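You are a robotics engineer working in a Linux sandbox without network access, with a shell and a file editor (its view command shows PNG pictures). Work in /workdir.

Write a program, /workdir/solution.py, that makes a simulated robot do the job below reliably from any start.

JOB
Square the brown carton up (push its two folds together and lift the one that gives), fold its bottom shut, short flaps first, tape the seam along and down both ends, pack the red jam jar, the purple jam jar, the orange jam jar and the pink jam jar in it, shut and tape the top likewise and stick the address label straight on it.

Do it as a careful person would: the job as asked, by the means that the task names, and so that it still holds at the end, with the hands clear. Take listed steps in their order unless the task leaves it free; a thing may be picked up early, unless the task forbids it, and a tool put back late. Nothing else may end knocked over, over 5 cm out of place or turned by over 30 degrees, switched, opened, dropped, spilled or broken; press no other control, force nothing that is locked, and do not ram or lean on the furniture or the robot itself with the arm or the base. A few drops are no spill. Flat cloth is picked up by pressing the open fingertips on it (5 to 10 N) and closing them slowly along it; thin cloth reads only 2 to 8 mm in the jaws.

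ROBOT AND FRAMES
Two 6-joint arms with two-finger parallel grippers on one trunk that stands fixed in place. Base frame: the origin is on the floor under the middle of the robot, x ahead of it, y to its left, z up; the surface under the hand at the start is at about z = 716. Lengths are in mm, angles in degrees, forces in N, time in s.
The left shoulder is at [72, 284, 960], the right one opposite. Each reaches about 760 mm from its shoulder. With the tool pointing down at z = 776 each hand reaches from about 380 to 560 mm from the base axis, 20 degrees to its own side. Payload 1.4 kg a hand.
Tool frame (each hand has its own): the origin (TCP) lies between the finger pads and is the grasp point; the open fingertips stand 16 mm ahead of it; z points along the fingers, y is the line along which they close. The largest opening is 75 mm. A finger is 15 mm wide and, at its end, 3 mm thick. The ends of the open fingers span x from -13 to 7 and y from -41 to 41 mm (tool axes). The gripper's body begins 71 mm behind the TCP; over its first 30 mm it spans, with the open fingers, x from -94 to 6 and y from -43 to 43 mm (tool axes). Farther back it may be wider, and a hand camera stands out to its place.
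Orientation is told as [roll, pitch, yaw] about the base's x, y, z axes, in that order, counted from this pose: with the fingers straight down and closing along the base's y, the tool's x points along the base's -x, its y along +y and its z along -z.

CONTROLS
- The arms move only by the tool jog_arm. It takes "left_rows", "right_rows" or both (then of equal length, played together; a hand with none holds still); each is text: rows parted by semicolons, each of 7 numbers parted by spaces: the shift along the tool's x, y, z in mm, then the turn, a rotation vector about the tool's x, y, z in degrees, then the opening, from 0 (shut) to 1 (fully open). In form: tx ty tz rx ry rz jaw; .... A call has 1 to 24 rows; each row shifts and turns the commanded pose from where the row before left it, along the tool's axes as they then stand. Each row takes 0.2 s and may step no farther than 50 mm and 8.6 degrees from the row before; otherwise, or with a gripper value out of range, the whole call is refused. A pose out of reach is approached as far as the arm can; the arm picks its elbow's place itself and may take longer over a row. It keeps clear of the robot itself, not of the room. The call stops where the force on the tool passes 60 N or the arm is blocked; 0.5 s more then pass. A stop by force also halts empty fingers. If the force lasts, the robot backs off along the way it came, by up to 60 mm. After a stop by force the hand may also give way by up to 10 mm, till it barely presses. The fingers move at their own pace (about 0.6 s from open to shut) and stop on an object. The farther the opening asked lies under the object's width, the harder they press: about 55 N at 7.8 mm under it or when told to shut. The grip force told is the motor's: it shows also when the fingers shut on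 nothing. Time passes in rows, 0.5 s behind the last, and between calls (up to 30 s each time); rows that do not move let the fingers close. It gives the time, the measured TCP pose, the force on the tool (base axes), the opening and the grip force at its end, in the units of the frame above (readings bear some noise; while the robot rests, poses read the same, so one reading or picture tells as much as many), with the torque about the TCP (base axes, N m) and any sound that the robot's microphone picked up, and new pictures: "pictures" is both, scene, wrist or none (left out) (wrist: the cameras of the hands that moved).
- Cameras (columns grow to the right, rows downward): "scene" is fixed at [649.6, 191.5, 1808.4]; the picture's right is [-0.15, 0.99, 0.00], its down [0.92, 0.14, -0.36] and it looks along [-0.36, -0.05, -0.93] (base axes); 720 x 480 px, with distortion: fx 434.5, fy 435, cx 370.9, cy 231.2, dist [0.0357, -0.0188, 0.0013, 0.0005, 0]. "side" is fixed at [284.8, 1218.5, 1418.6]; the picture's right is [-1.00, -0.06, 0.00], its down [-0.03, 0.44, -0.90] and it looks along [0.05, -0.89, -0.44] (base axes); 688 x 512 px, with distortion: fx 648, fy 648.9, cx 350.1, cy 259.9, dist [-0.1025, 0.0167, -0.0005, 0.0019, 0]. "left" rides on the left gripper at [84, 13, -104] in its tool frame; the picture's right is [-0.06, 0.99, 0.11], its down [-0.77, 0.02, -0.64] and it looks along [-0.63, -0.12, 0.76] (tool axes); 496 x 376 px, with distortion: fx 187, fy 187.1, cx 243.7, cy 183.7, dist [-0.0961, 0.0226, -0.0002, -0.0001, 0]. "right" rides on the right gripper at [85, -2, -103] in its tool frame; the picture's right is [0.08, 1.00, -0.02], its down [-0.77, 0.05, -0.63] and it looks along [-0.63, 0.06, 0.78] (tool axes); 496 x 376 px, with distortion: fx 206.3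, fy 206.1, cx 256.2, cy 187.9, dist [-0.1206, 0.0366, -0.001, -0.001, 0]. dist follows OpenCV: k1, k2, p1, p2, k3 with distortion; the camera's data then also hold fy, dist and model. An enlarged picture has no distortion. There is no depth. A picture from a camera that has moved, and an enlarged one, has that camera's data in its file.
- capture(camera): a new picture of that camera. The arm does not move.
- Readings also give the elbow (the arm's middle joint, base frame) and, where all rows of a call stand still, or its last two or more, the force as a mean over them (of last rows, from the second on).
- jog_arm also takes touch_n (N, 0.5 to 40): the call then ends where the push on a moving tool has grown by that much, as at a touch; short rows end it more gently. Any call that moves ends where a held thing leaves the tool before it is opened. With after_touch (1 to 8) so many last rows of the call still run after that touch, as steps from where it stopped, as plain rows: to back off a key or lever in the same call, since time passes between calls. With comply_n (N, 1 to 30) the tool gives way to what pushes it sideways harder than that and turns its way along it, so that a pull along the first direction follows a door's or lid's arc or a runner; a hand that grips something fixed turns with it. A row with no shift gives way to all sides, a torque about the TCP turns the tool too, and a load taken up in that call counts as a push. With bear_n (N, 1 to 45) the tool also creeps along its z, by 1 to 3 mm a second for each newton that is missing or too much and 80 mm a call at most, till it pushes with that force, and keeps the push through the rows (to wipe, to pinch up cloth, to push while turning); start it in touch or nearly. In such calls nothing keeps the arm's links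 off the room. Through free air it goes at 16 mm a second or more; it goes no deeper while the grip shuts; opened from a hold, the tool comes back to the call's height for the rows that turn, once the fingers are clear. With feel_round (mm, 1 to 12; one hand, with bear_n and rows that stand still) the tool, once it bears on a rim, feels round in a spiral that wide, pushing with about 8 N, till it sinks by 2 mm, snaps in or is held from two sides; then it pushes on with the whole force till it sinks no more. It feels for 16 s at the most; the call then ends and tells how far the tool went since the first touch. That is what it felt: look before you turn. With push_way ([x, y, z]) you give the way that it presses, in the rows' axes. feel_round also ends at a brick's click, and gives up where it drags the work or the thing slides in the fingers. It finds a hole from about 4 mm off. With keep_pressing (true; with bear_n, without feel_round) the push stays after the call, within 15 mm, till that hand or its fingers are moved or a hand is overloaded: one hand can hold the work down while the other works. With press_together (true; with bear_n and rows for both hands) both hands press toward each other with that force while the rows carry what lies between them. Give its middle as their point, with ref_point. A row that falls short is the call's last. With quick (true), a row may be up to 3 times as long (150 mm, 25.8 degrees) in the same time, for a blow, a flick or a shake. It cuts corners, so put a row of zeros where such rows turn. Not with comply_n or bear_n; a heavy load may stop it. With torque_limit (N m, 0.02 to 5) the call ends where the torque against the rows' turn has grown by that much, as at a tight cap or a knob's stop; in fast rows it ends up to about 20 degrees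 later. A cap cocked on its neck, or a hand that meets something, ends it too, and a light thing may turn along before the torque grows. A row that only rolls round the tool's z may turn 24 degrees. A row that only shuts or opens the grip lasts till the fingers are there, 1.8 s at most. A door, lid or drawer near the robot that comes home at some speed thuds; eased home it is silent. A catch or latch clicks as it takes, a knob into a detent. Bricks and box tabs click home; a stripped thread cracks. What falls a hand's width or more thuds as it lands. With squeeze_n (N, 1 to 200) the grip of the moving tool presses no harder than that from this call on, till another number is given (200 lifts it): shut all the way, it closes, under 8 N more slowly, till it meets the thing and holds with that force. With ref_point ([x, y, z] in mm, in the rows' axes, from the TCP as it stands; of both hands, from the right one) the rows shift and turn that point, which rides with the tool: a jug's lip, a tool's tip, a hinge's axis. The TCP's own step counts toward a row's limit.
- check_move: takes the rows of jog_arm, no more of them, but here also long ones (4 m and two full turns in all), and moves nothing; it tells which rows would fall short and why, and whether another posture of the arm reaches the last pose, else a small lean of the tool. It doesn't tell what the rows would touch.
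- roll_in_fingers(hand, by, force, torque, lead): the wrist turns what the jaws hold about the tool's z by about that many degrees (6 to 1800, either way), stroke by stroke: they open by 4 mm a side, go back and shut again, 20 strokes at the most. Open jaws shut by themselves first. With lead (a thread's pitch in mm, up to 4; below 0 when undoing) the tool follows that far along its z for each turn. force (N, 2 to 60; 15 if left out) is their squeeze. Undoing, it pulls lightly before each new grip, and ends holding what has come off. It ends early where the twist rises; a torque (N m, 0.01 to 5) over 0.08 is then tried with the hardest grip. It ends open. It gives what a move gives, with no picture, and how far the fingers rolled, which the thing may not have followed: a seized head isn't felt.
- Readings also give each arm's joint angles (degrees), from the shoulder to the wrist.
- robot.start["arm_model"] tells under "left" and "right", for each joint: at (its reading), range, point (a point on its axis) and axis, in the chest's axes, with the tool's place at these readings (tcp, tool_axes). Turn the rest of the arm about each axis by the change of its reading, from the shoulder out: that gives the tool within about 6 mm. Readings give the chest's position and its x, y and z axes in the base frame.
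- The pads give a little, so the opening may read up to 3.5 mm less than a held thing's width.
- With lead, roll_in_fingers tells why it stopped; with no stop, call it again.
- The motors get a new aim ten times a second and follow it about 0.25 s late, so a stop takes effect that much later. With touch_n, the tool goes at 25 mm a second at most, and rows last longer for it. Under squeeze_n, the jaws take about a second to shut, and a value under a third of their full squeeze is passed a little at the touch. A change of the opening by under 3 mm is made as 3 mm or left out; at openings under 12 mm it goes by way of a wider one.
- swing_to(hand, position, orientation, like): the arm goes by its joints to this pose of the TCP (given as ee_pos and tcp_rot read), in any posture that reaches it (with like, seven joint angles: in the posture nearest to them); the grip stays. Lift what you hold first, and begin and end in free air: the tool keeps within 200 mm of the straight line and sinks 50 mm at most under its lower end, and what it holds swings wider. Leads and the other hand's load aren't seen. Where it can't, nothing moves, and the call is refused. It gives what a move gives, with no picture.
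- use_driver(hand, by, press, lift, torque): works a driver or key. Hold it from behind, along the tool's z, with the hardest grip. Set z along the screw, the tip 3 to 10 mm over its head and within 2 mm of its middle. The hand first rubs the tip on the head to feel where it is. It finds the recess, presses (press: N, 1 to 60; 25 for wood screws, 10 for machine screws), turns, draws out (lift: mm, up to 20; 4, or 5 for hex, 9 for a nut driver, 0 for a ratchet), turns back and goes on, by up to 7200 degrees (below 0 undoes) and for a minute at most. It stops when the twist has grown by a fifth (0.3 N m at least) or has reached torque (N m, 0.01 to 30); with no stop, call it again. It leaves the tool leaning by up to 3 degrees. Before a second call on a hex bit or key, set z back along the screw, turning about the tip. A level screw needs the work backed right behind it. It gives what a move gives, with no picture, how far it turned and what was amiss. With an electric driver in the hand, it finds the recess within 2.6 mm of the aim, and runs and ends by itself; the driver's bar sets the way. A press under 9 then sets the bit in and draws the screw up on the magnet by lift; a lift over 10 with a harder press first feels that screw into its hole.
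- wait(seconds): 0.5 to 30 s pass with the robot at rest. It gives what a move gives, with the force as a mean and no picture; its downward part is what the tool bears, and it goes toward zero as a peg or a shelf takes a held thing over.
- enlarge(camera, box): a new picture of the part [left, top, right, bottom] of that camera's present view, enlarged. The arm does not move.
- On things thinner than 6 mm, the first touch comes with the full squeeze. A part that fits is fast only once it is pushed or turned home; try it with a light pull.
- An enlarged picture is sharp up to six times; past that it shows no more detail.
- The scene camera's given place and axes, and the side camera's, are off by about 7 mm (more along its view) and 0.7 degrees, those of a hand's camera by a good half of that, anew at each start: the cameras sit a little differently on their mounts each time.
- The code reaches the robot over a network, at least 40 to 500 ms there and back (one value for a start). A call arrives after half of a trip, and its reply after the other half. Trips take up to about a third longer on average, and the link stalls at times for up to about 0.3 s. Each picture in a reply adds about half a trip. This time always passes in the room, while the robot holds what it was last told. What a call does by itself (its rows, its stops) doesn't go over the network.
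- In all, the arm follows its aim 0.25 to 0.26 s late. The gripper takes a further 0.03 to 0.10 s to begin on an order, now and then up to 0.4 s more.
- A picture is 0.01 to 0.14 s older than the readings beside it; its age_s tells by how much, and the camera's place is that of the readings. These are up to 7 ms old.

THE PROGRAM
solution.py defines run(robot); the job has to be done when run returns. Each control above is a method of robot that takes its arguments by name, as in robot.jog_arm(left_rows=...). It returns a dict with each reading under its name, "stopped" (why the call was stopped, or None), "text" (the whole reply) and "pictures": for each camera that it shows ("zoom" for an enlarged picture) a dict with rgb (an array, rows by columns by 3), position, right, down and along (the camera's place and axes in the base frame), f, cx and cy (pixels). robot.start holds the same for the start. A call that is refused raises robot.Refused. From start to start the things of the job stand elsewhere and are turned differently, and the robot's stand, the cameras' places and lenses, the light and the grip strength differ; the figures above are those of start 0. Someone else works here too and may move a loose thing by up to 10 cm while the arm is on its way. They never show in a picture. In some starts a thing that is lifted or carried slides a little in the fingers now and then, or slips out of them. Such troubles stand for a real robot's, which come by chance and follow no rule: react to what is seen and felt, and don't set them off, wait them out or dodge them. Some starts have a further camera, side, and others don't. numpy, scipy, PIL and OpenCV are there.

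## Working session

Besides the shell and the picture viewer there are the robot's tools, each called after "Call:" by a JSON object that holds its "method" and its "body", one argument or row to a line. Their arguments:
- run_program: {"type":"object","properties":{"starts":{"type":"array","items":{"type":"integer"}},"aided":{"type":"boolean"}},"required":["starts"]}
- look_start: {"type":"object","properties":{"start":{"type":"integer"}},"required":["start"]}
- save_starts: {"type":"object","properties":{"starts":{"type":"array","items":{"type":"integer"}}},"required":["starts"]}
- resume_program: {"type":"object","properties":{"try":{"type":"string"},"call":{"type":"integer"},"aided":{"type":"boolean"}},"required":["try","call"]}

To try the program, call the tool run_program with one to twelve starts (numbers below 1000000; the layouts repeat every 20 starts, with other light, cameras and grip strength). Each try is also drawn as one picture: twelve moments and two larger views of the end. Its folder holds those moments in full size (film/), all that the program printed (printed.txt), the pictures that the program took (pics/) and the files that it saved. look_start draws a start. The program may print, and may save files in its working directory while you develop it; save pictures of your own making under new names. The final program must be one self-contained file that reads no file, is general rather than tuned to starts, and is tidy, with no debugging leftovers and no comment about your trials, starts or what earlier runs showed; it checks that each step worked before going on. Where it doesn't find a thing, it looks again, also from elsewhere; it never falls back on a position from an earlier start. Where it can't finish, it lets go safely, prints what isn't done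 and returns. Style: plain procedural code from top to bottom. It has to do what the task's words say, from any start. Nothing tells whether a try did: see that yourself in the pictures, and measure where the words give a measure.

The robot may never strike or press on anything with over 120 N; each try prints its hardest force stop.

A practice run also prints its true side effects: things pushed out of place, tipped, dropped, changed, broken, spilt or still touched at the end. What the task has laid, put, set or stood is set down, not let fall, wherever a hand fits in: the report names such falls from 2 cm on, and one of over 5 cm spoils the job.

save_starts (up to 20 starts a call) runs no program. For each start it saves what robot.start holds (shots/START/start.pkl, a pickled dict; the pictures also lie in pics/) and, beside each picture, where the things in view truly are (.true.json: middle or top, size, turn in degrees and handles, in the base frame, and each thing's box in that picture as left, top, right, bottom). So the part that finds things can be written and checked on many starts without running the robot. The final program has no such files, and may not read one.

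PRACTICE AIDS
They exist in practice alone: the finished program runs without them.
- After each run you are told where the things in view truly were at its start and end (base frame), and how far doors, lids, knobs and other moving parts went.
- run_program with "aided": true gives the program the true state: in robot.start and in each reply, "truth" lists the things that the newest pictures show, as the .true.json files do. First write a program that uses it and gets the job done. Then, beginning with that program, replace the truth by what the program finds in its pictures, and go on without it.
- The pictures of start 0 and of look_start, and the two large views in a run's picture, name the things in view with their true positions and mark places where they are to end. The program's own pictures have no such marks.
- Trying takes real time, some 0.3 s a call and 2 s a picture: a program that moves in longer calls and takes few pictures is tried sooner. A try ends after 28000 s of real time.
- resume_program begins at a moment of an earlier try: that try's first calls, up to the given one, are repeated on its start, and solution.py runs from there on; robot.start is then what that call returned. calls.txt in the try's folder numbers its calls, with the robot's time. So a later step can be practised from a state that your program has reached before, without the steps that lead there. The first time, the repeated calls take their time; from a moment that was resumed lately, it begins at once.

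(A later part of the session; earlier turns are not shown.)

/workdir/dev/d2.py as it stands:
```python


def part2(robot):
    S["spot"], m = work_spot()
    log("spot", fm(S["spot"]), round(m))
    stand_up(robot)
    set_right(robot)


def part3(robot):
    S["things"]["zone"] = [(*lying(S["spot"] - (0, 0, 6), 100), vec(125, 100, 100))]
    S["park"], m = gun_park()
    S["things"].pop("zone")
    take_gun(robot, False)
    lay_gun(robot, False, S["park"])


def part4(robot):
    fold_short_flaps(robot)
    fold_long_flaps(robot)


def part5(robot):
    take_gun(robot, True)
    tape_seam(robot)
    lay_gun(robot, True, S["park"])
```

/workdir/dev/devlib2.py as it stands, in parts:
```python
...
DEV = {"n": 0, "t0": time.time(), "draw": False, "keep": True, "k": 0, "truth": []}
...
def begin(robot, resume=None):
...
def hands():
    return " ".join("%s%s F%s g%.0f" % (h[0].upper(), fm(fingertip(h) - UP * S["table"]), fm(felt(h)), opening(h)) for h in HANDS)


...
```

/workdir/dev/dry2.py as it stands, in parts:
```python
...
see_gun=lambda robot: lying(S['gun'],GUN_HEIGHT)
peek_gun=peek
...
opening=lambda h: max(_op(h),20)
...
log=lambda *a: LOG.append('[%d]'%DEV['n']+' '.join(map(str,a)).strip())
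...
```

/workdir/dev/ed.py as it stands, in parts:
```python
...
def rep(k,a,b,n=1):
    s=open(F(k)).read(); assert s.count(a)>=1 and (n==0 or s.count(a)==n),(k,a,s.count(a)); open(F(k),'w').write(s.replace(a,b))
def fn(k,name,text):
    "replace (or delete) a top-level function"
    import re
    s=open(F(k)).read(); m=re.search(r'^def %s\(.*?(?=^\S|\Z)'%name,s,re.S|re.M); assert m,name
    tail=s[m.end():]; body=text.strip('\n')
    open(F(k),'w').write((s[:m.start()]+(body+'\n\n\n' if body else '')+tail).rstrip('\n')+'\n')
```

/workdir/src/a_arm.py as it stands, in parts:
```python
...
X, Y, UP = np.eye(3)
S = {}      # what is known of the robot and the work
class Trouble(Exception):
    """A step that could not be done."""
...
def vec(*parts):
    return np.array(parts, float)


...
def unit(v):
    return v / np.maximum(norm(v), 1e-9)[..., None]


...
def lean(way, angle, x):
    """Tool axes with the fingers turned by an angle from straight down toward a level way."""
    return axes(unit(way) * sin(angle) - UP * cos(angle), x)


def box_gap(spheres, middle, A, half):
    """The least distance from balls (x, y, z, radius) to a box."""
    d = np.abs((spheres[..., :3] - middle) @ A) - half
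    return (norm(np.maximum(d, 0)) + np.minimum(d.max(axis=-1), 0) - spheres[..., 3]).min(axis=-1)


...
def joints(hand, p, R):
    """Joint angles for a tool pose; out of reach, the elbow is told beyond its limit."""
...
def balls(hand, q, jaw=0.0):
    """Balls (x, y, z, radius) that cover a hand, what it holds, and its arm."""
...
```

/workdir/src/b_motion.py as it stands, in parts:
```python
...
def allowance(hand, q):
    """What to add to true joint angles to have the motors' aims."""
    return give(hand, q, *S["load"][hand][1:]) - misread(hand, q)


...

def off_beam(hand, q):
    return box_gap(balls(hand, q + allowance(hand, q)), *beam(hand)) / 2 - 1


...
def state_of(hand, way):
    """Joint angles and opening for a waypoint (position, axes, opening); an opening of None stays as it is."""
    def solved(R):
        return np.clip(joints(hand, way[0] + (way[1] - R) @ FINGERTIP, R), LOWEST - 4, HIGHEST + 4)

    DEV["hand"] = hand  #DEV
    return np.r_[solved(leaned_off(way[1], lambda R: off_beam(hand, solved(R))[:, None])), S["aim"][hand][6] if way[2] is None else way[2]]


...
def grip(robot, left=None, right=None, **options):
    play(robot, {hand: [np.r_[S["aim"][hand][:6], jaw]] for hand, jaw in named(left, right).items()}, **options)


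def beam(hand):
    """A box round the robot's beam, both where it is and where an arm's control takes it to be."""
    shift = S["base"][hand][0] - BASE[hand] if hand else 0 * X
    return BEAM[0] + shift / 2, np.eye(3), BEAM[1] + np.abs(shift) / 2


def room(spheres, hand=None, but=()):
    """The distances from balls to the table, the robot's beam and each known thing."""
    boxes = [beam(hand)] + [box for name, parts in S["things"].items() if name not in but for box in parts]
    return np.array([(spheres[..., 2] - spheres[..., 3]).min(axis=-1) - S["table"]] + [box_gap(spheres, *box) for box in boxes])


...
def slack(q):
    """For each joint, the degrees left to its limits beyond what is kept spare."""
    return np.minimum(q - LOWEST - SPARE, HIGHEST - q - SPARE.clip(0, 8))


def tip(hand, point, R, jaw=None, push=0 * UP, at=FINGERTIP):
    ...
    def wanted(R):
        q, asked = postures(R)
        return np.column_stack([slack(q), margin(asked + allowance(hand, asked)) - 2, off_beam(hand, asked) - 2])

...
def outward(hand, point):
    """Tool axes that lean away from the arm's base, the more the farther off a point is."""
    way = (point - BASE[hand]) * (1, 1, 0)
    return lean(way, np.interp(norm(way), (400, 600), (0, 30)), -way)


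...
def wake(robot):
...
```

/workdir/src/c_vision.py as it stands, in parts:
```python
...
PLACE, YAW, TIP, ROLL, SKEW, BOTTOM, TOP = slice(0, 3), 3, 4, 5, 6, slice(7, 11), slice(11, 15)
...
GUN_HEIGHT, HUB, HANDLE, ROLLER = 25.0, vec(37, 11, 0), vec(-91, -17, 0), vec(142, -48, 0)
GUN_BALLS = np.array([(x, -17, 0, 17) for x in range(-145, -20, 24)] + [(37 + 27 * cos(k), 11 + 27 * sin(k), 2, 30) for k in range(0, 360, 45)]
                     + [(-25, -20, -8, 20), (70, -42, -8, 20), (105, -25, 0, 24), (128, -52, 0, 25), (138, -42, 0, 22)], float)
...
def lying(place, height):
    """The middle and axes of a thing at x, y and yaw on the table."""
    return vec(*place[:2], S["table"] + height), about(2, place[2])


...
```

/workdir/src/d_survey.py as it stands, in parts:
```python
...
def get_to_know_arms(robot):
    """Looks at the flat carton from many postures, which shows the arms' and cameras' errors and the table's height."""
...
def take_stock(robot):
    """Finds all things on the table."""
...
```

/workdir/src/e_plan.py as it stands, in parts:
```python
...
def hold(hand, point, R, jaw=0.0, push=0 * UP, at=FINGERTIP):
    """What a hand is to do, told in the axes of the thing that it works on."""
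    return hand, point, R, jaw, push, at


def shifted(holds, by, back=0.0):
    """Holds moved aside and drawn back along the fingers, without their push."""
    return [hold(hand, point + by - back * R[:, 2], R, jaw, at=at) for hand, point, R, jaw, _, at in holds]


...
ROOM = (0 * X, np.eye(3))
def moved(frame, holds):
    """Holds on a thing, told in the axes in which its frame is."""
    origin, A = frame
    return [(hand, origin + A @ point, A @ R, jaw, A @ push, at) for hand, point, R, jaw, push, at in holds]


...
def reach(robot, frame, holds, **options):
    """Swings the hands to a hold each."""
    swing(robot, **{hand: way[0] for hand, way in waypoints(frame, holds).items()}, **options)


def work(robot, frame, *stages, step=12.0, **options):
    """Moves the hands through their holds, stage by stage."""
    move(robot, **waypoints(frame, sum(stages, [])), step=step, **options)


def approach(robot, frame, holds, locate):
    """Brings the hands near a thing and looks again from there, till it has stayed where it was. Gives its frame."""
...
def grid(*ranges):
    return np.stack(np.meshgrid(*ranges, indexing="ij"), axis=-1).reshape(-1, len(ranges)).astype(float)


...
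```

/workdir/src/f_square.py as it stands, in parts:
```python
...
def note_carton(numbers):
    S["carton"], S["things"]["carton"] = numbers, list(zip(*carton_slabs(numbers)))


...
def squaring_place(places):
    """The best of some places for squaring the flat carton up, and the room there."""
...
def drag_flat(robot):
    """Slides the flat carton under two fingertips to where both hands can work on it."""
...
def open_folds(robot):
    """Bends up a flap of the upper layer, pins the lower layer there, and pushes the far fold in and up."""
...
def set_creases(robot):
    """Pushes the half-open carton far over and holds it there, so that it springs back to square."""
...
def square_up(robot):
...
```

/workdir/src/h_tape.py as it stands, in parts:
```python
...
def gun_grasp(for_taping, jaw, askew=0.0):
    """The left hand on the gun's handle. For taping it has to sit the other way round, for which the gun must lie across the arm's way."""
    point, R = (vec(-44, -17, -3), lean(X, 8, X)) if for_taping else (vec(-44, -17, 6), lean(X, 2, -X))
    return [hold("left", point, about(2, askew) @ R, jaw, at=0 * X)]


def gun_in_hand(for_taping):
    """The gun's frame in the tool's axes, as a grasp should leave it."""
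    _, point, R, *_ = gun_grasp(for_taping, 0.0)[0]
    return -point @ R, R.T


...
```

```bash
cd /workdir && sed -n '/def pack_jar/,/^def [a-z_]*(/p' dev/steps.py; cat dev/e14.py dev/e15.py; cat dev/off.py; cat dev/l dev/v.py; ls runs | tail -30
```

```text
def pack_jar(robot, top, others, c, B, x, y):
    best = None
    for yaw in range(-180, 180, 10):
        R = axes(-UP, x=vec(cos(yaw), sin(yaw), 0))
        p, R, _ = tip('right', top - UP * 3, R, at=(0, 0, 0))
        room = min([np.linalg.norm((top + s * 40 * R[:, 1] - o)[:2]) for s in (1, -1) for o in others] + [55])
        score = room - abs(joints('right', p, R)[0][5] - np.sign(y) * -90) / 30 + 200 * -R[2, 2]
        if best is None or score > best[0]:
            best = (score, p, R)
    _, p, R = best
    swing(robot, right=tip('right', p + UP * 70, R, 1.0, at=(0, 0, 0)))
    snap(robot, 'jar', 'right')
    move(robot, right=(p, R), step=12)
    grip(robot, right=0)
    show('gripped')
    G = axes(-UP, x=B[:, 1] * np.sign(y))
    spot = c + B @ vec(x, y, 0)
    high = S['table'] + 265
    move(robot, right=[tip('right', vec(p[0], p[1], z), R, at=(0, 0, 0)) for z in (p[2] + 90, high)])
    swing(robot, right=tip('right', vec(*spot[:2], high), G, at=(0, 0, 0)), step=30)
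    snap(robot, 'over', 'right')
    low = S['table'] + 7.5 + 65 - 3
    down = [tip('right', vec(*spot[:2], z), G, push=UP * 2, at=(0, 0, 0)) for z in np.linspace(high, low, 8)]
    move(robot, right=down, step=12)
    bshow('in', 'top')
    snap(robot, 'in', 'side', c + UP * 90, 200)
    grip(robot, right=0.85)
    move(robot, right=down[::-1], step=15)
    bshow('out', 'top')
    print([(fm(B.T @ (t['centre'] - c)), t['tilt']) for t in DEV['truth'] if t['name'] == 'jam jar'])


def tape(robot, end, c, B):
def lshow(robot,tag,at=None):
    p,R=pose('left')
    snap(robot,tag,'side',p+R[:,2]*30 if at is None else at,140)
    t=truth('address label')
    if not t: robot.capture(camera='left'); t=truth('address label')
    print('[%d]'%DEV['n'],tag,fm(p),fm(felt('left')),gap('left'),t and (t['centre'],t['size'],t['yaw'],t['tilt'],t['foot_top_z']))
def run(robot):
    robot=begin(robot,('054_start8',275))
    c,A=vec(417,453,802),turn(UP,14)
    d=turn(UP,-35)@A[:,0]
    R=axes(d*cos(13)-UP*sin(13),y=-UP)
    p=c+A@vec(-52,22,0)
    swing(robot,left=tip('left',p-d*45+UP*40,R,.5,at=(0,0,0)))
    move(robot,left=tip('left',p-d*40,R,.5,at=(0,0,0)),step=10)
    move(robot,left=tip('left',p,R,.5,at=(0,0,0)),step=8)
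    lshow(robot,'at'); snap(robot,'at','left')
    grip(robot,left=0)
    lshow(robot,'shut'); snap(robot,'shut','left')
    move(robot,left=tip('left',p+UP*20,R,0,at=(0,0,0)),step=5)
    lshow(robot,'up20')
    move(robot,left=tip('left',p+UP*60,R,0,at=(0,0,0)),step=5)
    lshow(robot,'up60')
    move(robot,left=tip('left',p+UP*130,R,0,at=(0,0,0)),step=8)
    lshow(robot,'up130'); snap(robot,'up','left')
def lshow(robot,tag,at=None):
    p,R=pose('left')
    snap(robot,tag,'side',p+R[:,2]*30 if at is None else at,150)
    t=truth('address label')
    if not t: robot.capture(camera='left'); t=truth('address label')
    print('[%d]'%DEV['n'],tag,fm(p),fm(felt('left')),gap('left'),t and (t['centre'],t['yaw'],t['tilt'],t['foot_top_z']))
def run(robot):
    robot=begin(robot,('055_start8',290))
    c,A=vec(424,-7,827),turn(UP,30)
    a,b,_=A.T
    c=c+b*30
    d=turn(UP,-35)@A[:,0]
    R=axes(d*cos(22)-UP*sin(22),y=-UP)
    p=c+A@vec(-54,22,0)
    L=lambda q,j=0: tip('left',q,R,j,at=(0,0,0))
    swing(robot,left=L(p+UP*110+a*14),step=25)
    lshow(robot,'over',c)
    move(robot,left=L(p+UP*50+a*14),step=6)
    lshow(robot,'50',c)
    move(robot,left=L(p+UP*30+a*5),step=6)
    lshow(robot,'30',c)
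    move(robot,left=L(p+UP*14),step=6)
    lshow(robot,'14',c)
    RR=lean(b,35,-a)
    T=lambda x,z,f=0,y=0: tip('right',c+A@vec(x,y,z),RR,0,-UP*f)
    swing(robot,right=T(35,60))
    move(robot,right=[T(35,0),T(35,0,6),T(5,0,6)],step=8)
    lshow(robot,'press',c)
    grip(robot,left=0.15)
    lshow(robot,'open',c)
    move(robot,left=L(p+UP*18-d*45,.15),step=6)
    lshow(robot,'back',c)
    move(robot,left=L(p+UP*90-d*45+b*100,.15),step=20)
    move(robot,right=[T(-52,0,6),T(-52,60)],step=8)
    lshow(robot,'done',c)
    snap(robot,'done','right')
import glob,sys,os
for _f in sorted(glob.glob('/workdir/src/[a-y]_*.py'))+['/workdir/dev/devlib2.py']: exec(compile(open(_f).read(),_f,'exec'))
os.makedirs('/tmp/w',exist_ok=True); os.chdir('/tmp/w'); os.system('rm -rf /tmp/w/my /tmp/w/log.txt /tmp/w/moves.pkl')
def read_pose(h): return vec(*S['reading'][h+'_ee_pos']),Rotation.from_euler('xyz',S['reading'][h+'_tcp_rot'],degrees=True).as_matrix()@DOWN_POSE
def loads(f):
    with open(f,'rb') as fh:
        while True:
            try: yield pickle.load(fh)
            except EOFError: return
class Fake:
    Refused=Exception
    def __init__(s,n):
        s.start=pickle.load(open('/workdir/shots/%d/start.pkl'%n,'rb')); s.r=dict(s.start); S['reading']=s.r; s.p={h:read_pose(h) for h in HANDS}
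    def capture(s,camera):
        pic=dict(s.start['pictures'][camera])
        if camera in HANDS:
            k=S['reading']; S['reading']=s.start; p0,R0=read_pose(camera); S['reading']=k; p,R=s.p[camera]; D=R@R0.T
            pic['position']=p+D@(pic['position']-p0)
            for k in ('right','down','along'): pic[k]=D@pic[k]
        return dict(s.r,pictures={camera:pic})
    def enlarge(s,camera,box): return dict(s.r,pictures={'zoom':s.start['pictures'][camera]})
    def wait(s,seconds): s.r['clock']+=seconds; return dict(s.r)
    def jog_arm(s,**k):
        for h in HANDS:
            if h+'_rows' not in k: continue
            rows=np.array([r.split() for r in k[h+'_rows'].split(';')],float); assert len(rows)<=24 and norm(rows[:,:3]).max()<=50 and norm(rows[:,3:6]).max()<=8.6,rows
            p,R=s.p[h]
            for r in rows: p,R=p+R@r[:3],R@from_rotvec(r[3:6])
            s.p[h]=p,R; s.r[h+'_ee_pos']=list(p); s.r[h+'_tcp_rot']=list(Rotation.from_matrix(R@DOWN_POSE).as_euler('xyz',degrees=True)); s.r[h+'_finger_gap']=75*r[6]
        s.r['clock']+=len(rows)*.2+.8; s.r['text']='clock'
        return dict(s.r)
#!/bin/bash
# usage: l run from starts...
r=$1; f=$2; shift; shift
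for s in "$@"; do echo "== $s"; awk -v f=$f '{n=substr($1,2)+0} n>=f' /workdir/runs/${r}_start$s/log.txt | grep -v -E "sight|calib|lid " | cut -c1-230 | sed 's/ t-\?0 r-\?0//g; s/-0\([,) ]\)/0\1/g; s/nan/_/g; s/ t90 r-\?0//'; done
# usage: v.py cols width run:call[,call...] ...   (montage of kept views -> out/a.png)
import sys,glob,pickle,cv2
from PIL import Image,ImageDraw
cols,w=int(sys.argv[1]),int(sys.argv[2]); ims=[]
for a in sys.argv[3:]:
    r,cs=a.split(':'); r=r.replace('/','_start')
    for c in cs.split(','):
        for f in glob.glob('/workdir/runs/%s/views/%03d_*'%(r,int(c))):
            i=Image.fromarray(cv2.imdecode(pickle.load(open(f,'rb'))['rgb'],1)); i=i.resize((w,int(i.height*w/i.width)),Image.LANCZOS)
            ImageDraw.Draw(i).text((3,3),r+' '+c,fill=(255,255,0)); ims.append(i)
rows=[ims[k:k+cols] for k in range(0,len(ims),cols)]; hs=[max(i.height for i in r) for r in rows]
M=Image.new('RGB',(w*cols,sum(hs)))
for j,r in enumerate(rows):
    for k,i in enumerate(r): M.paste(i,(k*w,sum(hs[:j])))
M.save('/workdir/out/a.png')
053_start8
054_start8
055_start8
056_start8
057_start8
058_start0
058_start1
058_start2
058_start3
058_start4
058_start8
059_start10
059_start11
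059_start12
059_start13
059_start5
059_start6
059_start7
059_start9
060_start14
060_start15
060_start16
060_start17
060_start18
060_start19
060_start8
061_start0
061_start13
061_start19
061_start8
```

View /workdir/start0/pics/000_scene.png

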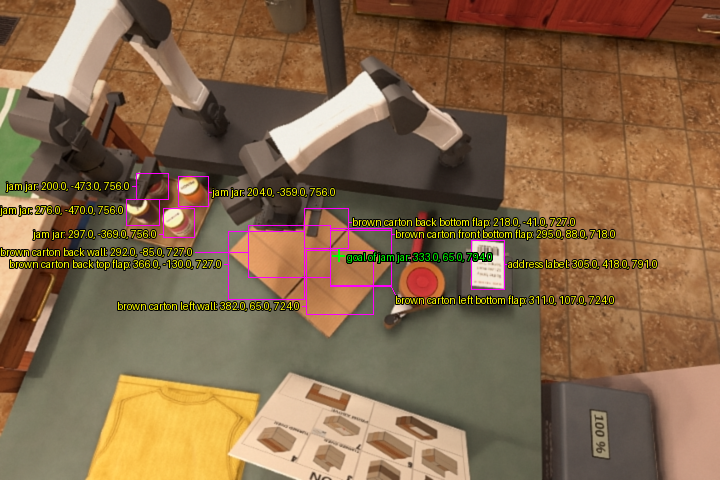

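```bash
cd /workdir && cat dev/ed.py; ls dev/*.py | tr '\n' ' '; cat > /tmp/st.py <<'E'
g,m=squaring_place(grid(np.arange(420, 540, 10), np.arange(-90, 240, 10), np.arange(-110, -69, 5)))
drag_flat(robot); open_folds(robot); set_creases(robot); S['carton'][SKEW]=90; part2(robot); part3(robot); part4(robot); part5(robot)
E
(python3 dev/dry2.py "$(cat /tmp/st.py)" "range(0,10)" > /tmp/o1 2>&1 &  python3 dev/dry2.py "$(cat /tmp/st.py)" "range(10,20)" > /tmp/o2 2>&1; wait); cat /tmp/o1 /tmp/o2 | sed 's/\[[0-9]*\]easiest[^[]*//g; s/\[[0-9]*\]flat goal[^[]*//' | cut -c1-420
```

```text
import glob
def F(k): return glob.glob('/workdir/src/%s_*.py'%k)[0] if len(k)==1 else '/workdir/'+k
def rep(k,a,b,n=1):
    s=open(F(k)).read(); assert s.count(a)>=1 and (n==0 or s.count(a)==n),(k,a,s.count(a)); open(F(k),'w').write(s.replace(a,b))
def fn(k,name,text):
    "replace (or delete) a top-level function"
    import re
    s=open(F(k)).read(); m=re.search(r'^def %s\(.*?(?=^\S|\Z)'%name,s,re.S|re.M); assert m,name
    tail=s[m.end():]; body=text.strip('\n')
    open(F(k),'w').write((s[:m.start()]+(body+'\n\n\n' if body else '')+tail).rstrip('\n')+'\n')
dev/aid.py dev/beam.py dev/c1.py dev/cals.py dev/coll.py dev/d1.py dev/d2.py dev/devlib.py dev/devlib2.py dev/dry.py dev/dry2.py dev/e1.py dev/e10.py dev/e11.py dev/e12.py dev/e13.py dev/e14.py dev/e15.py dev/e2.py dev/e20.py dev/e21.py dev/e3.py dev/e4.py dev/e5.py dev/e6.py dev/e7.py dev/e8.py dev/e9.py dev/ed.py dev/f1.py dev/f2.py dev/f3.py dev/fit1.py dev/fit2.py dev/fit3.py dev/fit4.py dev/fit5.py dev/fr.py dev/g.py dev/geo.py dev/grid.py dev/gun0.py dev/lib.py dev/m.py dev/maps.py dev/mont.py dev/off.py dev/s1.py dev/s2.py dev/s3.py dev/s4.py dev/s5.py dev/s6.py dev/s7.py dev/steps.py dev/stiff.py dev/t0.py dev/t1.py dev/t2.py dev/t3.py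 dev/t4.py dev/t5.py dev/t6.py dev/t7.py dev/tl.py dev/v.py 0 19s [25]spot (400,-20,36) 18 [40]~lean r 10 [43]!! BEAM left 5 / 9 -7 [44]!! BEAM left 0 / 2 -6 [45]!! BEAM left 3 / 5 -9 [46]!! BEAM left 0 / 24 -8 [55]~lean r 9 [57]!! ARMS 16 / 19 -4 [58]!! ARMS 0 / 31 -2 [75]!! ARMS 13 / 33 -1
1 19s [24]spot (410,-20,24) 28 [27]!! BEAM right 5 / 10 -4 [56]!! ARMS 16 / 19 -4 [57]!! ARMS 0 / 31 -1 [74]!! ARMS 14 / 34 -1
2 24s [17]~lean r 23 [18]~lean r 23 [19]~lean r 20 [22]~lean r 20 [25]spot (430,10,28) 16 [55]~lean r 8 [57]!! ARMS 16 / 19 -6 [58]!! ARMS 0 / 31 -3 [75]!! ARMS 15 / 36 -1
3 20s [17]~lean r 10 [18]~lean r 10 [24]spot (400,-20,32) 21 [39]~lean r 9 [54]~lean r 8 [56]!! ARMS 16 / 19 -5 [57]!! ARMS 0 / 31 -2 [74]!! ARMS 13 / 33 -2
4 22s [17]~lean r 8 [18]~lean r 8 [24]spot (400,0,28) 28 [56]!! ARMS 16 / 19 -4 [57]!! ARMS 0 / 31 -1 [74]!! ARMS 14 / 34 -1
5 12s [23]spot (420,70,28) 24 [55]!! ARMS 16 / 19 -3 [56]!! ARMS 0 / 31 -1 [74]!! ARMS 16 / 38 0
6 15s [24]spot (410,0,24) 29 [56]!! ARMS 16 / 19 -4 [57]!! ARMS 0 / 31 -1 [75]!! ARMS 14 / 35 -1
7 16s [24]spot (410,-10,24) 30 [27]!! BEAM right 2 / 10 0 [56]!! ARMS 16 / 19 -4 [57]!! ARMS 0 / 31 -1 [74]!! ARMS 14 / 35 -1
8 11s [21]spot (400,30,28) 29 [53]!! ARMS 16 / 19 -4 [54]!! ARMS 0 / 31 -1 [72]!! ARMS 15 / 36 -1
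9 15s [23]spot (420,30,28) 28 [25]!! BEAM right 8 / 9 1 [26]!! BEAM right 2 / 10 -2 [55]!! ARMS 16 / 19 -4 [56]!! ARMS 0 / 31 -2 [73]!! ARMS 15 / 36 0
10 19s [17]~lean r 19 [20]~lean r 18 [23]spot (390,140,32) 16 [55]!! ARMS 15 / 19 -2 [56]!! ARMS 0 / 31 -1 [74]!! ARMS 13 / 40 0 [82]~lean l 12
11 23s [17]~lean r 9 [18]~lean r 9 [24]spot (380,-50,36) 15 [39]~lean r 10 [54]~lean r 11 [56]!! ARMS 16 / 19 -5 [57]!! ARMS 0 / 32 -3 [75]!! ARMS 12 / 31 -3 [83]~lean r 8
12 25s [24]spot (410,-30,24) 27 [56]!! ARMS 16 / 19 -4 [57]!! ARMS 0 / 31 -1 [74]!! ARMS 14 / 34 0
13 25s [16]~lean l 8 [23]spot (390,30,36) 23 [26]!! BEAM right 4 / 10 -3 [55]!! ARMS 16 / 19 -4 [56]!! ARMS 0 / 31 -2 [73]!! ARMS 14 / 35 1
14 16s [11]!! BEAM left 19 / 20 1 [14]!! BEAM left 1 / 30 1 [23]spot (430,0,28) 19 [25]!! BEAM right 9 / 10 -1 [26]!! BEAM right 2 / 10 -5 [53]~lean r 8 [55]!! ARMS 16 / 19 -5 [56]!! ARMS 0 / 31 -3 [73]!! ARMS 15 / 36 0
15 9s [23]spot (430,-40,28) 16 [38]~lean r 8 [53]~lean r 8 [55]!! ARMS 16 / 19 -6 [56]!! ARMS 0 / 31 -3 [73]!! ARMS 14 / 35 -1
16 14s [24]spot (420,-40,28) 20 [26]!! BEAM right 9 / 10 0 [27]!! BEAM right 3 / 10 -5 [39]~lean r 8 [56]!! ARMS 16 / 19 -5 [57]!! ARMS 0 / 31 -3 [74]!! ARMS 13 / 33 -1
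17 16s [25]spot (410,-30,24) 28 [28]!! BEAM right 2 / 10 0 [57]!! ARMS 16 / 19 -5 [58]!! ARMS 0 / 31 -2 [75]!! ARMS 14 / 34 -1
18 15s [23]spot (400,20,28) 28 [55]!! ARMS 16 / 19 -4 [56]!! ARMS 0 / 31 -2 [73]!! ARMS 15 / 36 0
19 17s [5]!! ARMS 25 / 33 2 [7]!! ARMS 2 / 21 3 [23]spot (430,80,28) 18 [26]!! BEAM right 4 / 10 -4 [55]!! ARMS 16 / 19 -4 [56]!! ARMS 0 / 31 -2 [74]!! ARMS 16 / 38 0
```

```bash
cd /workdir && python3 - <<'E'
exec(open('dev/ed.py').read())
rep('b','''def off_beam(hand, q):
    return box_gap(balls(hand, q + allowance(hand, q)), *beam(hand)) / 2 - 1''','''def off_beam(hand, q, jaw):
    return box_gap(balls(hand, q + allowance(hand, q), jaw or 0.0), *beam(hand)) / 2 - 1''')
rep('b','off_beam(hand, solved(R))','off_beam(hand, solved(R), way[2])')
rep('b','off_beam(hand, asked) - 2','off_beam(hand, asked, jaw) - 2')
E
cat > dev/d3.py <<'E'


def run(robot):
    robot = begin(robot); wake(robot)
    try:
        get_to_know_arms(robot)
        take_stock(robot)
        note_carton(S["carton"])
        square_up(robot)
        for part in (part2, part3, part4, part5):
            log("=====", part.__name__)
            part(robot)
    except Trouble as t:
        log("TROUBLE", t)
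    print("calls", DEV["n"], "real", round(time.time() - DEV["t0"]))
E
python3 dev/dry2.py "$(cat /tmp/st.py)" "[0,1,14]" | sed 's/\[[0-9]*\]flat goal[^[]*//' | cut -c1-620; ./mk dev/d2.py dev/d3.py
```

```text
0 16s [25]spot (400,-20,36) 18 [25]easiest ((52, -1), -12) 25 [35]easiest (52, 1) 25 [35]easiest (44, 1) 25 [40]~lean r 10 [42]easiest 30 -4 [43]!! BEAM left 5 / 9 -7 [44]!! BEAM left 0 / 2 -6 [45]!! BEAM left 3 / 5 -9 [46]!! BEAM left 0 / 24 -8 [55]~lean r 9 [57]!! ARMS 16 / 19 -4 [58]!! ARMS 0 / 31 -2 [66]easiest 0 14 [75]!! ARMS 13 / 33 -1
1 19s [24]spot (410,-20,24) 28 [24]easiest ((52, -1), -12) 25 [27]!! BEAM right 5 / 10 -4 [34]easiest (52, 1) 25 [34]easiest (52, 1) 25 [41]easiest 0 7 [56]!! ARMS 16 / 19 -4 [57]!! ARMS 0 / 31 -1 [65]easiest 0 14 [74]!! ARMS 14 / 34 -1
14 17s [11]!! BEAM left 19 / 20 1 [14]!! BEAM left 1 / 30 1 [23]spot (430,0,28) 19 [23]easiest ((52, -1), -12) 25 [25]!! BEAM right 9 / 10 -1 [26]!! BEAM right 2 / 10 -5 [33]easiest (52, 1) 25 [33]easiest (52, 1) 25 [40]easiest 10 7 [53]~lean r 8 [55]!! ARMS 16 / 19 -5 [56]!! ARMS 0 / 31 -3 [64]easiest 0 14 [73]!! ARMS 15 / 36 0
```

```bash
cd /workdir && cat > /tmp/st2.py <<'E'
_ct=check_tracks
def check_tracks(tracks):
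    _ct(tracks)
    for h,t in tracks.items():
        g=box_gap(balls(h,t[:,6:12],t[-1,12])[:,:,None],*beam(h))
        if g.min()<0:
            import traceback; print([f.name for f in traceback.extract_stack()][-6:]); print(np.c_[t[:,6:],g.min(1),g.argmin(1)])
drag_flat(robot); open_folds(robot); set_creases(robot); S['carton'][SKEW]=90; part2(robot); part3(robot)
E
python3 dev/dry2.py "$(cat /tmp/st2.py)" "[1]" | cut -c1-200; python3 - <<'E'
import pickle,numpy as np
np.set_printoptions(precision=0,suppress=True)
for s in range(20):
    S=pickle.load(open(f'/workdir/out/lay{s}.pkl','rb')); print(s,'gun',S['gun'],'lab',S['label'],'tray',S['tray'],'cart',S['carton'][[0,1,3]])
E
```

```text
['part2', 'stand_up', 'work', 'move', 'play', 'check_tracks']
[[ 47.8  -5.6 134.5  26.3 118.8  46.4   0.8  10.6  18. ]
 [ 47.8  -5.6 134.5  26.3 118.8  46.4   0.8  10.6  18. ]
 [ 46.5  -3.6 135.2  23.  118.2  45.1   0.8   1.3  18. ]
 [ 43.8  -0.4 133.4  22.7 115.1  43.5   0.8  -0.1  18. ]
 [ 41.8   2.7 132.   22.  113.   42.3   0.8  -1.2  18. ]
 [ 41.3   4.7 132.9  18.3 113.7  41.7   0.8  -3.9  18. ]
 [ 41.9   5.4 136.6  10.4 116.2  40.4   0.8  -1.3  18. ]
 [ 40.8   7.9 136.6   7.5 115.7  39.3   0.8   6.   18. ]
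 [ 39.8  10.4 136.4   4.7 115.2  38.3   0.8  13.3  18. ]
 [ 38.8  13.  136.1   2.  114.7  37.4   0.8  20.6  18. ]]
1 19s [0]flat goal (470,-30,-95) 11 [24]spot (410,-20,24) 28 [24]easiest ((52, -1), -12) 25 [27]!! BEAM right 5 / 10 -4 [34]easiest (52, 1) 25 [34]easiest (52, 1) 25 [41]easiest 0 7
0 gun [326. 261.  -4.] lab [303. 418.   3.] tray [ 256. -416.   -6.  196.] cart [ 368.   45. -121.]
1 gun [476. 178.  -3.] lab [539. 337.  21.] tray [ 420. -452.  -24.  188.] cart [469. -81. -97.]
2 gun [529. 320.  -0.] lab [544. 506. -25.] tray [ 424. -308.  -33.  196.] cart [ 497.  113. -115.]
3 gun [347. 213.  -2.] lab [367. 366. -13.] tray [ 276. -408.  -15.  196.] cart [ 339.   14. -114.]
4 gun [373. 246.   3.] lab [431. 411.  -6.] tray [ 276. -384.   -6.  180.] cart [323.  46. -90.]
5 gun [459. 368.   1.] lab [461. 517.   1.] tray [ 528. -212.   27.  188.] cart [459. 176. -98.]
6 gun [466. 324.   4.] lab [501. 516. -15.] tray [ 488. -296.    9.  188.] cart [403.  58. -77.]
7 gun [455. 195.  -5.] lab [479. 345. -14.] tray [ 372. -460.   -3.  188.] cart [ 424.  -53. -115.]
8 gun [458. 306.  -5.] lab [415. 452.  14.] tray [ 472. -368.  -21.  188.] cart [490.  57. -92.]
9 gun [477. 274.   6.] lab [484. 435.  19.] tray [ 552. -300.  -12.  204.] cart [432.  83. -81.]
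10 gun [390. 392.   2.] lab [368. 557.  39.] tray [ 408. -192.   42.  180.] cart [359. 188. -88.]
11 gun [368. 205. -20.] lab [374. 346.  -3.] tray [ 352. -480.   30.  188.] cart [348.   8. -93.]
12 gun [474. 164.  -3.] lab [443. 337.  -8.] tray [ 396. -480.   -3.  188.] cart [438. -87. -86.]
13 gun [351. 285.   0.] lab [363. 433.   7.] tray [ 404. -308.   24.  204.] cart [337.  91. -99.]
14 gun [477. 208.  15.] lab [542. 397. -30.] tray [ 444. -424.   18.  204.] cart [450.  -1. -76.]
15 gun [488. 294.  -2.] lab [539. 456.  -5.] tray [ 552. -348.  -12.  188.] cart [505.  59. -69.]
16 gun [469. 214.   5.] lab [551. 402. -19.] tray [ 484. -424.  -42.  180.] cart [425.   0. -97.]
17 gun [424. 188.   2.] lab [364. 360. -24.] tray [ 480. -440.    9.  204.] cart [413. -34. -88.]
18 gun [421. 279.   2.] lab [492. 430.  31.] tray [ 440. -300.   24.  196.] cart [ 427.   99. -111.]
19 gun [483. 379.  -6.] lab [444. 558.  -1.] tray [ 456. -240.   27.  196.] cart [441. 155. -85.]
```

```bash
cd /workdir && python3 - <<'E'
exec(open('dev/ed.py').read())
fn('b','off_beam','''def off_beam(hand, q, jaw):
    return box_gap(balls(hand, np.array([q, q + allowance(hand, q)]), jaw or 0.0), *beam(hand)).min(axis=0) / 2 - 1''')
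fn('e','easiest','''def ease(holds, but=("carton",)):
    """The least room that holds, told in the room's axes, leave the hands."""
    arms = [(hand, joints(hand, point - R @ at, R), jaw) for hand, point, R, jaw, _, at in holds]
    return min(min(slack(q).min() + 20, room(balls(hand, q, jaw), hand, but)[1:].min() + 10) for hand, q, jaw in arms)


def easiest(options, stages_of, enough=25):
    """The first option whose stages leave the hands enough room, or else most."""
    return max(options, key=lambda option: min(ease(sum(stages_of(option), [])), enough))''')
fn('h','gun_grasp','''def gun_grasp(for_taping, jaw):
    """The left hand on the gun's handle. For taping it has to sit the other way round, for which the gun must lie across the arm's way."""
    point, R = (vec(-44, -17, -3), lean(X, 8, X)) if for_taping else (vec(-44, -17, 5), lean(X, 3, -X))
    return [hold("left", point, R, jaw, at=0 * X)]''')
fn('h','take_gun','''def slide_gun(robot, by):
    """Slides the gun under a fingertip on its hub, for places where the robot's beam is in the way of a grasp."""
    def finger(along=0.0, down=0.0, onward=0.0):
        middle, A = lying(S["gun"], GUN_HEIGHT)
        point = middle + A @ HUB + 26 * UP + by * along - 12 * unit(by)
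        return [hold("left", point, outward("left", point), 0.0, unit(by) * onward - UP * down)]

    reach(robot, ROOM, shifted(finger(), 70 * UP))
    see_gun(robot)
    work(robot, ROOM, shifted(finger(), 30 * UP), finger(), finger(0, 20), finger(0, 20, 12), finger(1, 20, 12), finger(1, 15), finger(1),
         shifted(finger(1), 70 * UP), step=9)
    peek_gun(robot, "slid")  #DEV
    see_gun(robot)


def short_of_room(place):
    """How much farther out than at a place the gun has to lie for the hand to get round its handle."""
    return next((out for out in range(0, 100, 5) if ease(moved(lying(place + out * X, GUN_HEIGHT), gun_grasp(False, 1.0)), S["things"]) > 8), 0)


def take_gun(robot, for_taping):
    if not for_taping and short_of_room(S["gun"]):
        slide_gun(robot, (short_of_room(S["gun"]) + 15) * X)
    around = gun_grasp(for_taping, 1.0)
    frame = approach(robot, lying(S["gun"], GUN_HEIGHT), shifted(around, 75 * UP), see_gun)
    work(robot, frame, shifted(around, 50 * UP), around)
    grip(robot, 0.0)
    if not 12 < opening("left") < 32:
        raise Trouble("the tape gun was missed")
    S["in hand"] = origin, A = gun_in_hand(for_taping)
    S["things"].pop("gun")
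    S["load"]["left"] = np.column_stack([origin + GUN_BALLS[:, :3] @ A.T, GUN_BALLS[:, 3]]), 4 * UP, origin + A @ vec(16, -15, 0)
    work(robot, frame, shifted(gun_grasp(for_taping, 0.0), 40 * UP))
    peek_gun(robot, "taken")  #DEV''')
E
python3 dev/dry2.py "log(short_of_room(S['gun']), fm(S['base']['left'][0]))" | tr '\n' ' '; python3 dev/dry2.py "$(cat /tmp/st.py)" "[0,1,14]" | sed 's/\[[0-9]*\]flat goal[^[]*//' | cut -c1-620; ./mk dev/d2.py dev/d3.py
```

```text
0 0s [0]25 (76,302,961) 1 0s [0]0 (71,303,960) 2 0s [0]0 (56,299,962) 3 0s [0]0 (67,305,957) 4 0s [0]0 (71,305,957) 5 0s [0]0 (86,301,956) 6 0s [0]0 (72,302,959) 7 0s [0]0 (78,301,958) 8 0s [0]0 (49,297,962) 9 0s [0]0 (74,303,959) 10 0s [0]0 (67,296,960) 11 0s [0]0 (54,298,961) 12 0s [0]0 (68,295,959) 13 0s [0]0 (46,304,963) 14 0s [0]0 (72,301,960) 15 0s [0]0 (61,305,961) 16 0s [0]0 (54,302,961) 17 0s [0]0 (74,306,957) 18 0s [0]0 (52,300,964) 19 0s [0]0 (87,299,955) 0 17s [25]spot (400,-20,36) 18 [40]~lean r 10 [47]~lean l 14 [47]!! BEAM left 5 / 9 1 [49]~lean l 11 [60]~lean r 9 [62]!! ARMS 16 / 19 -4 [63]!! ARMS 0 / 31 -2 [80]!! ARMS 13 / 33 -1
1 18s [24]spot (410,-20,24) 28 [56]!! ARMS 16 / 19 -4 [57]!! ARMS 0 / 31 -1 [74]!! ARMS 14 / 34 -1
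14 15s [23]spot (430,0,28) 19 [53]~lean r 8 [55]!! ARMS 16 / 19 -5 [56]!! ARMS 0 / 31 -3 [73]!! ARMS 15 / 36 0
```

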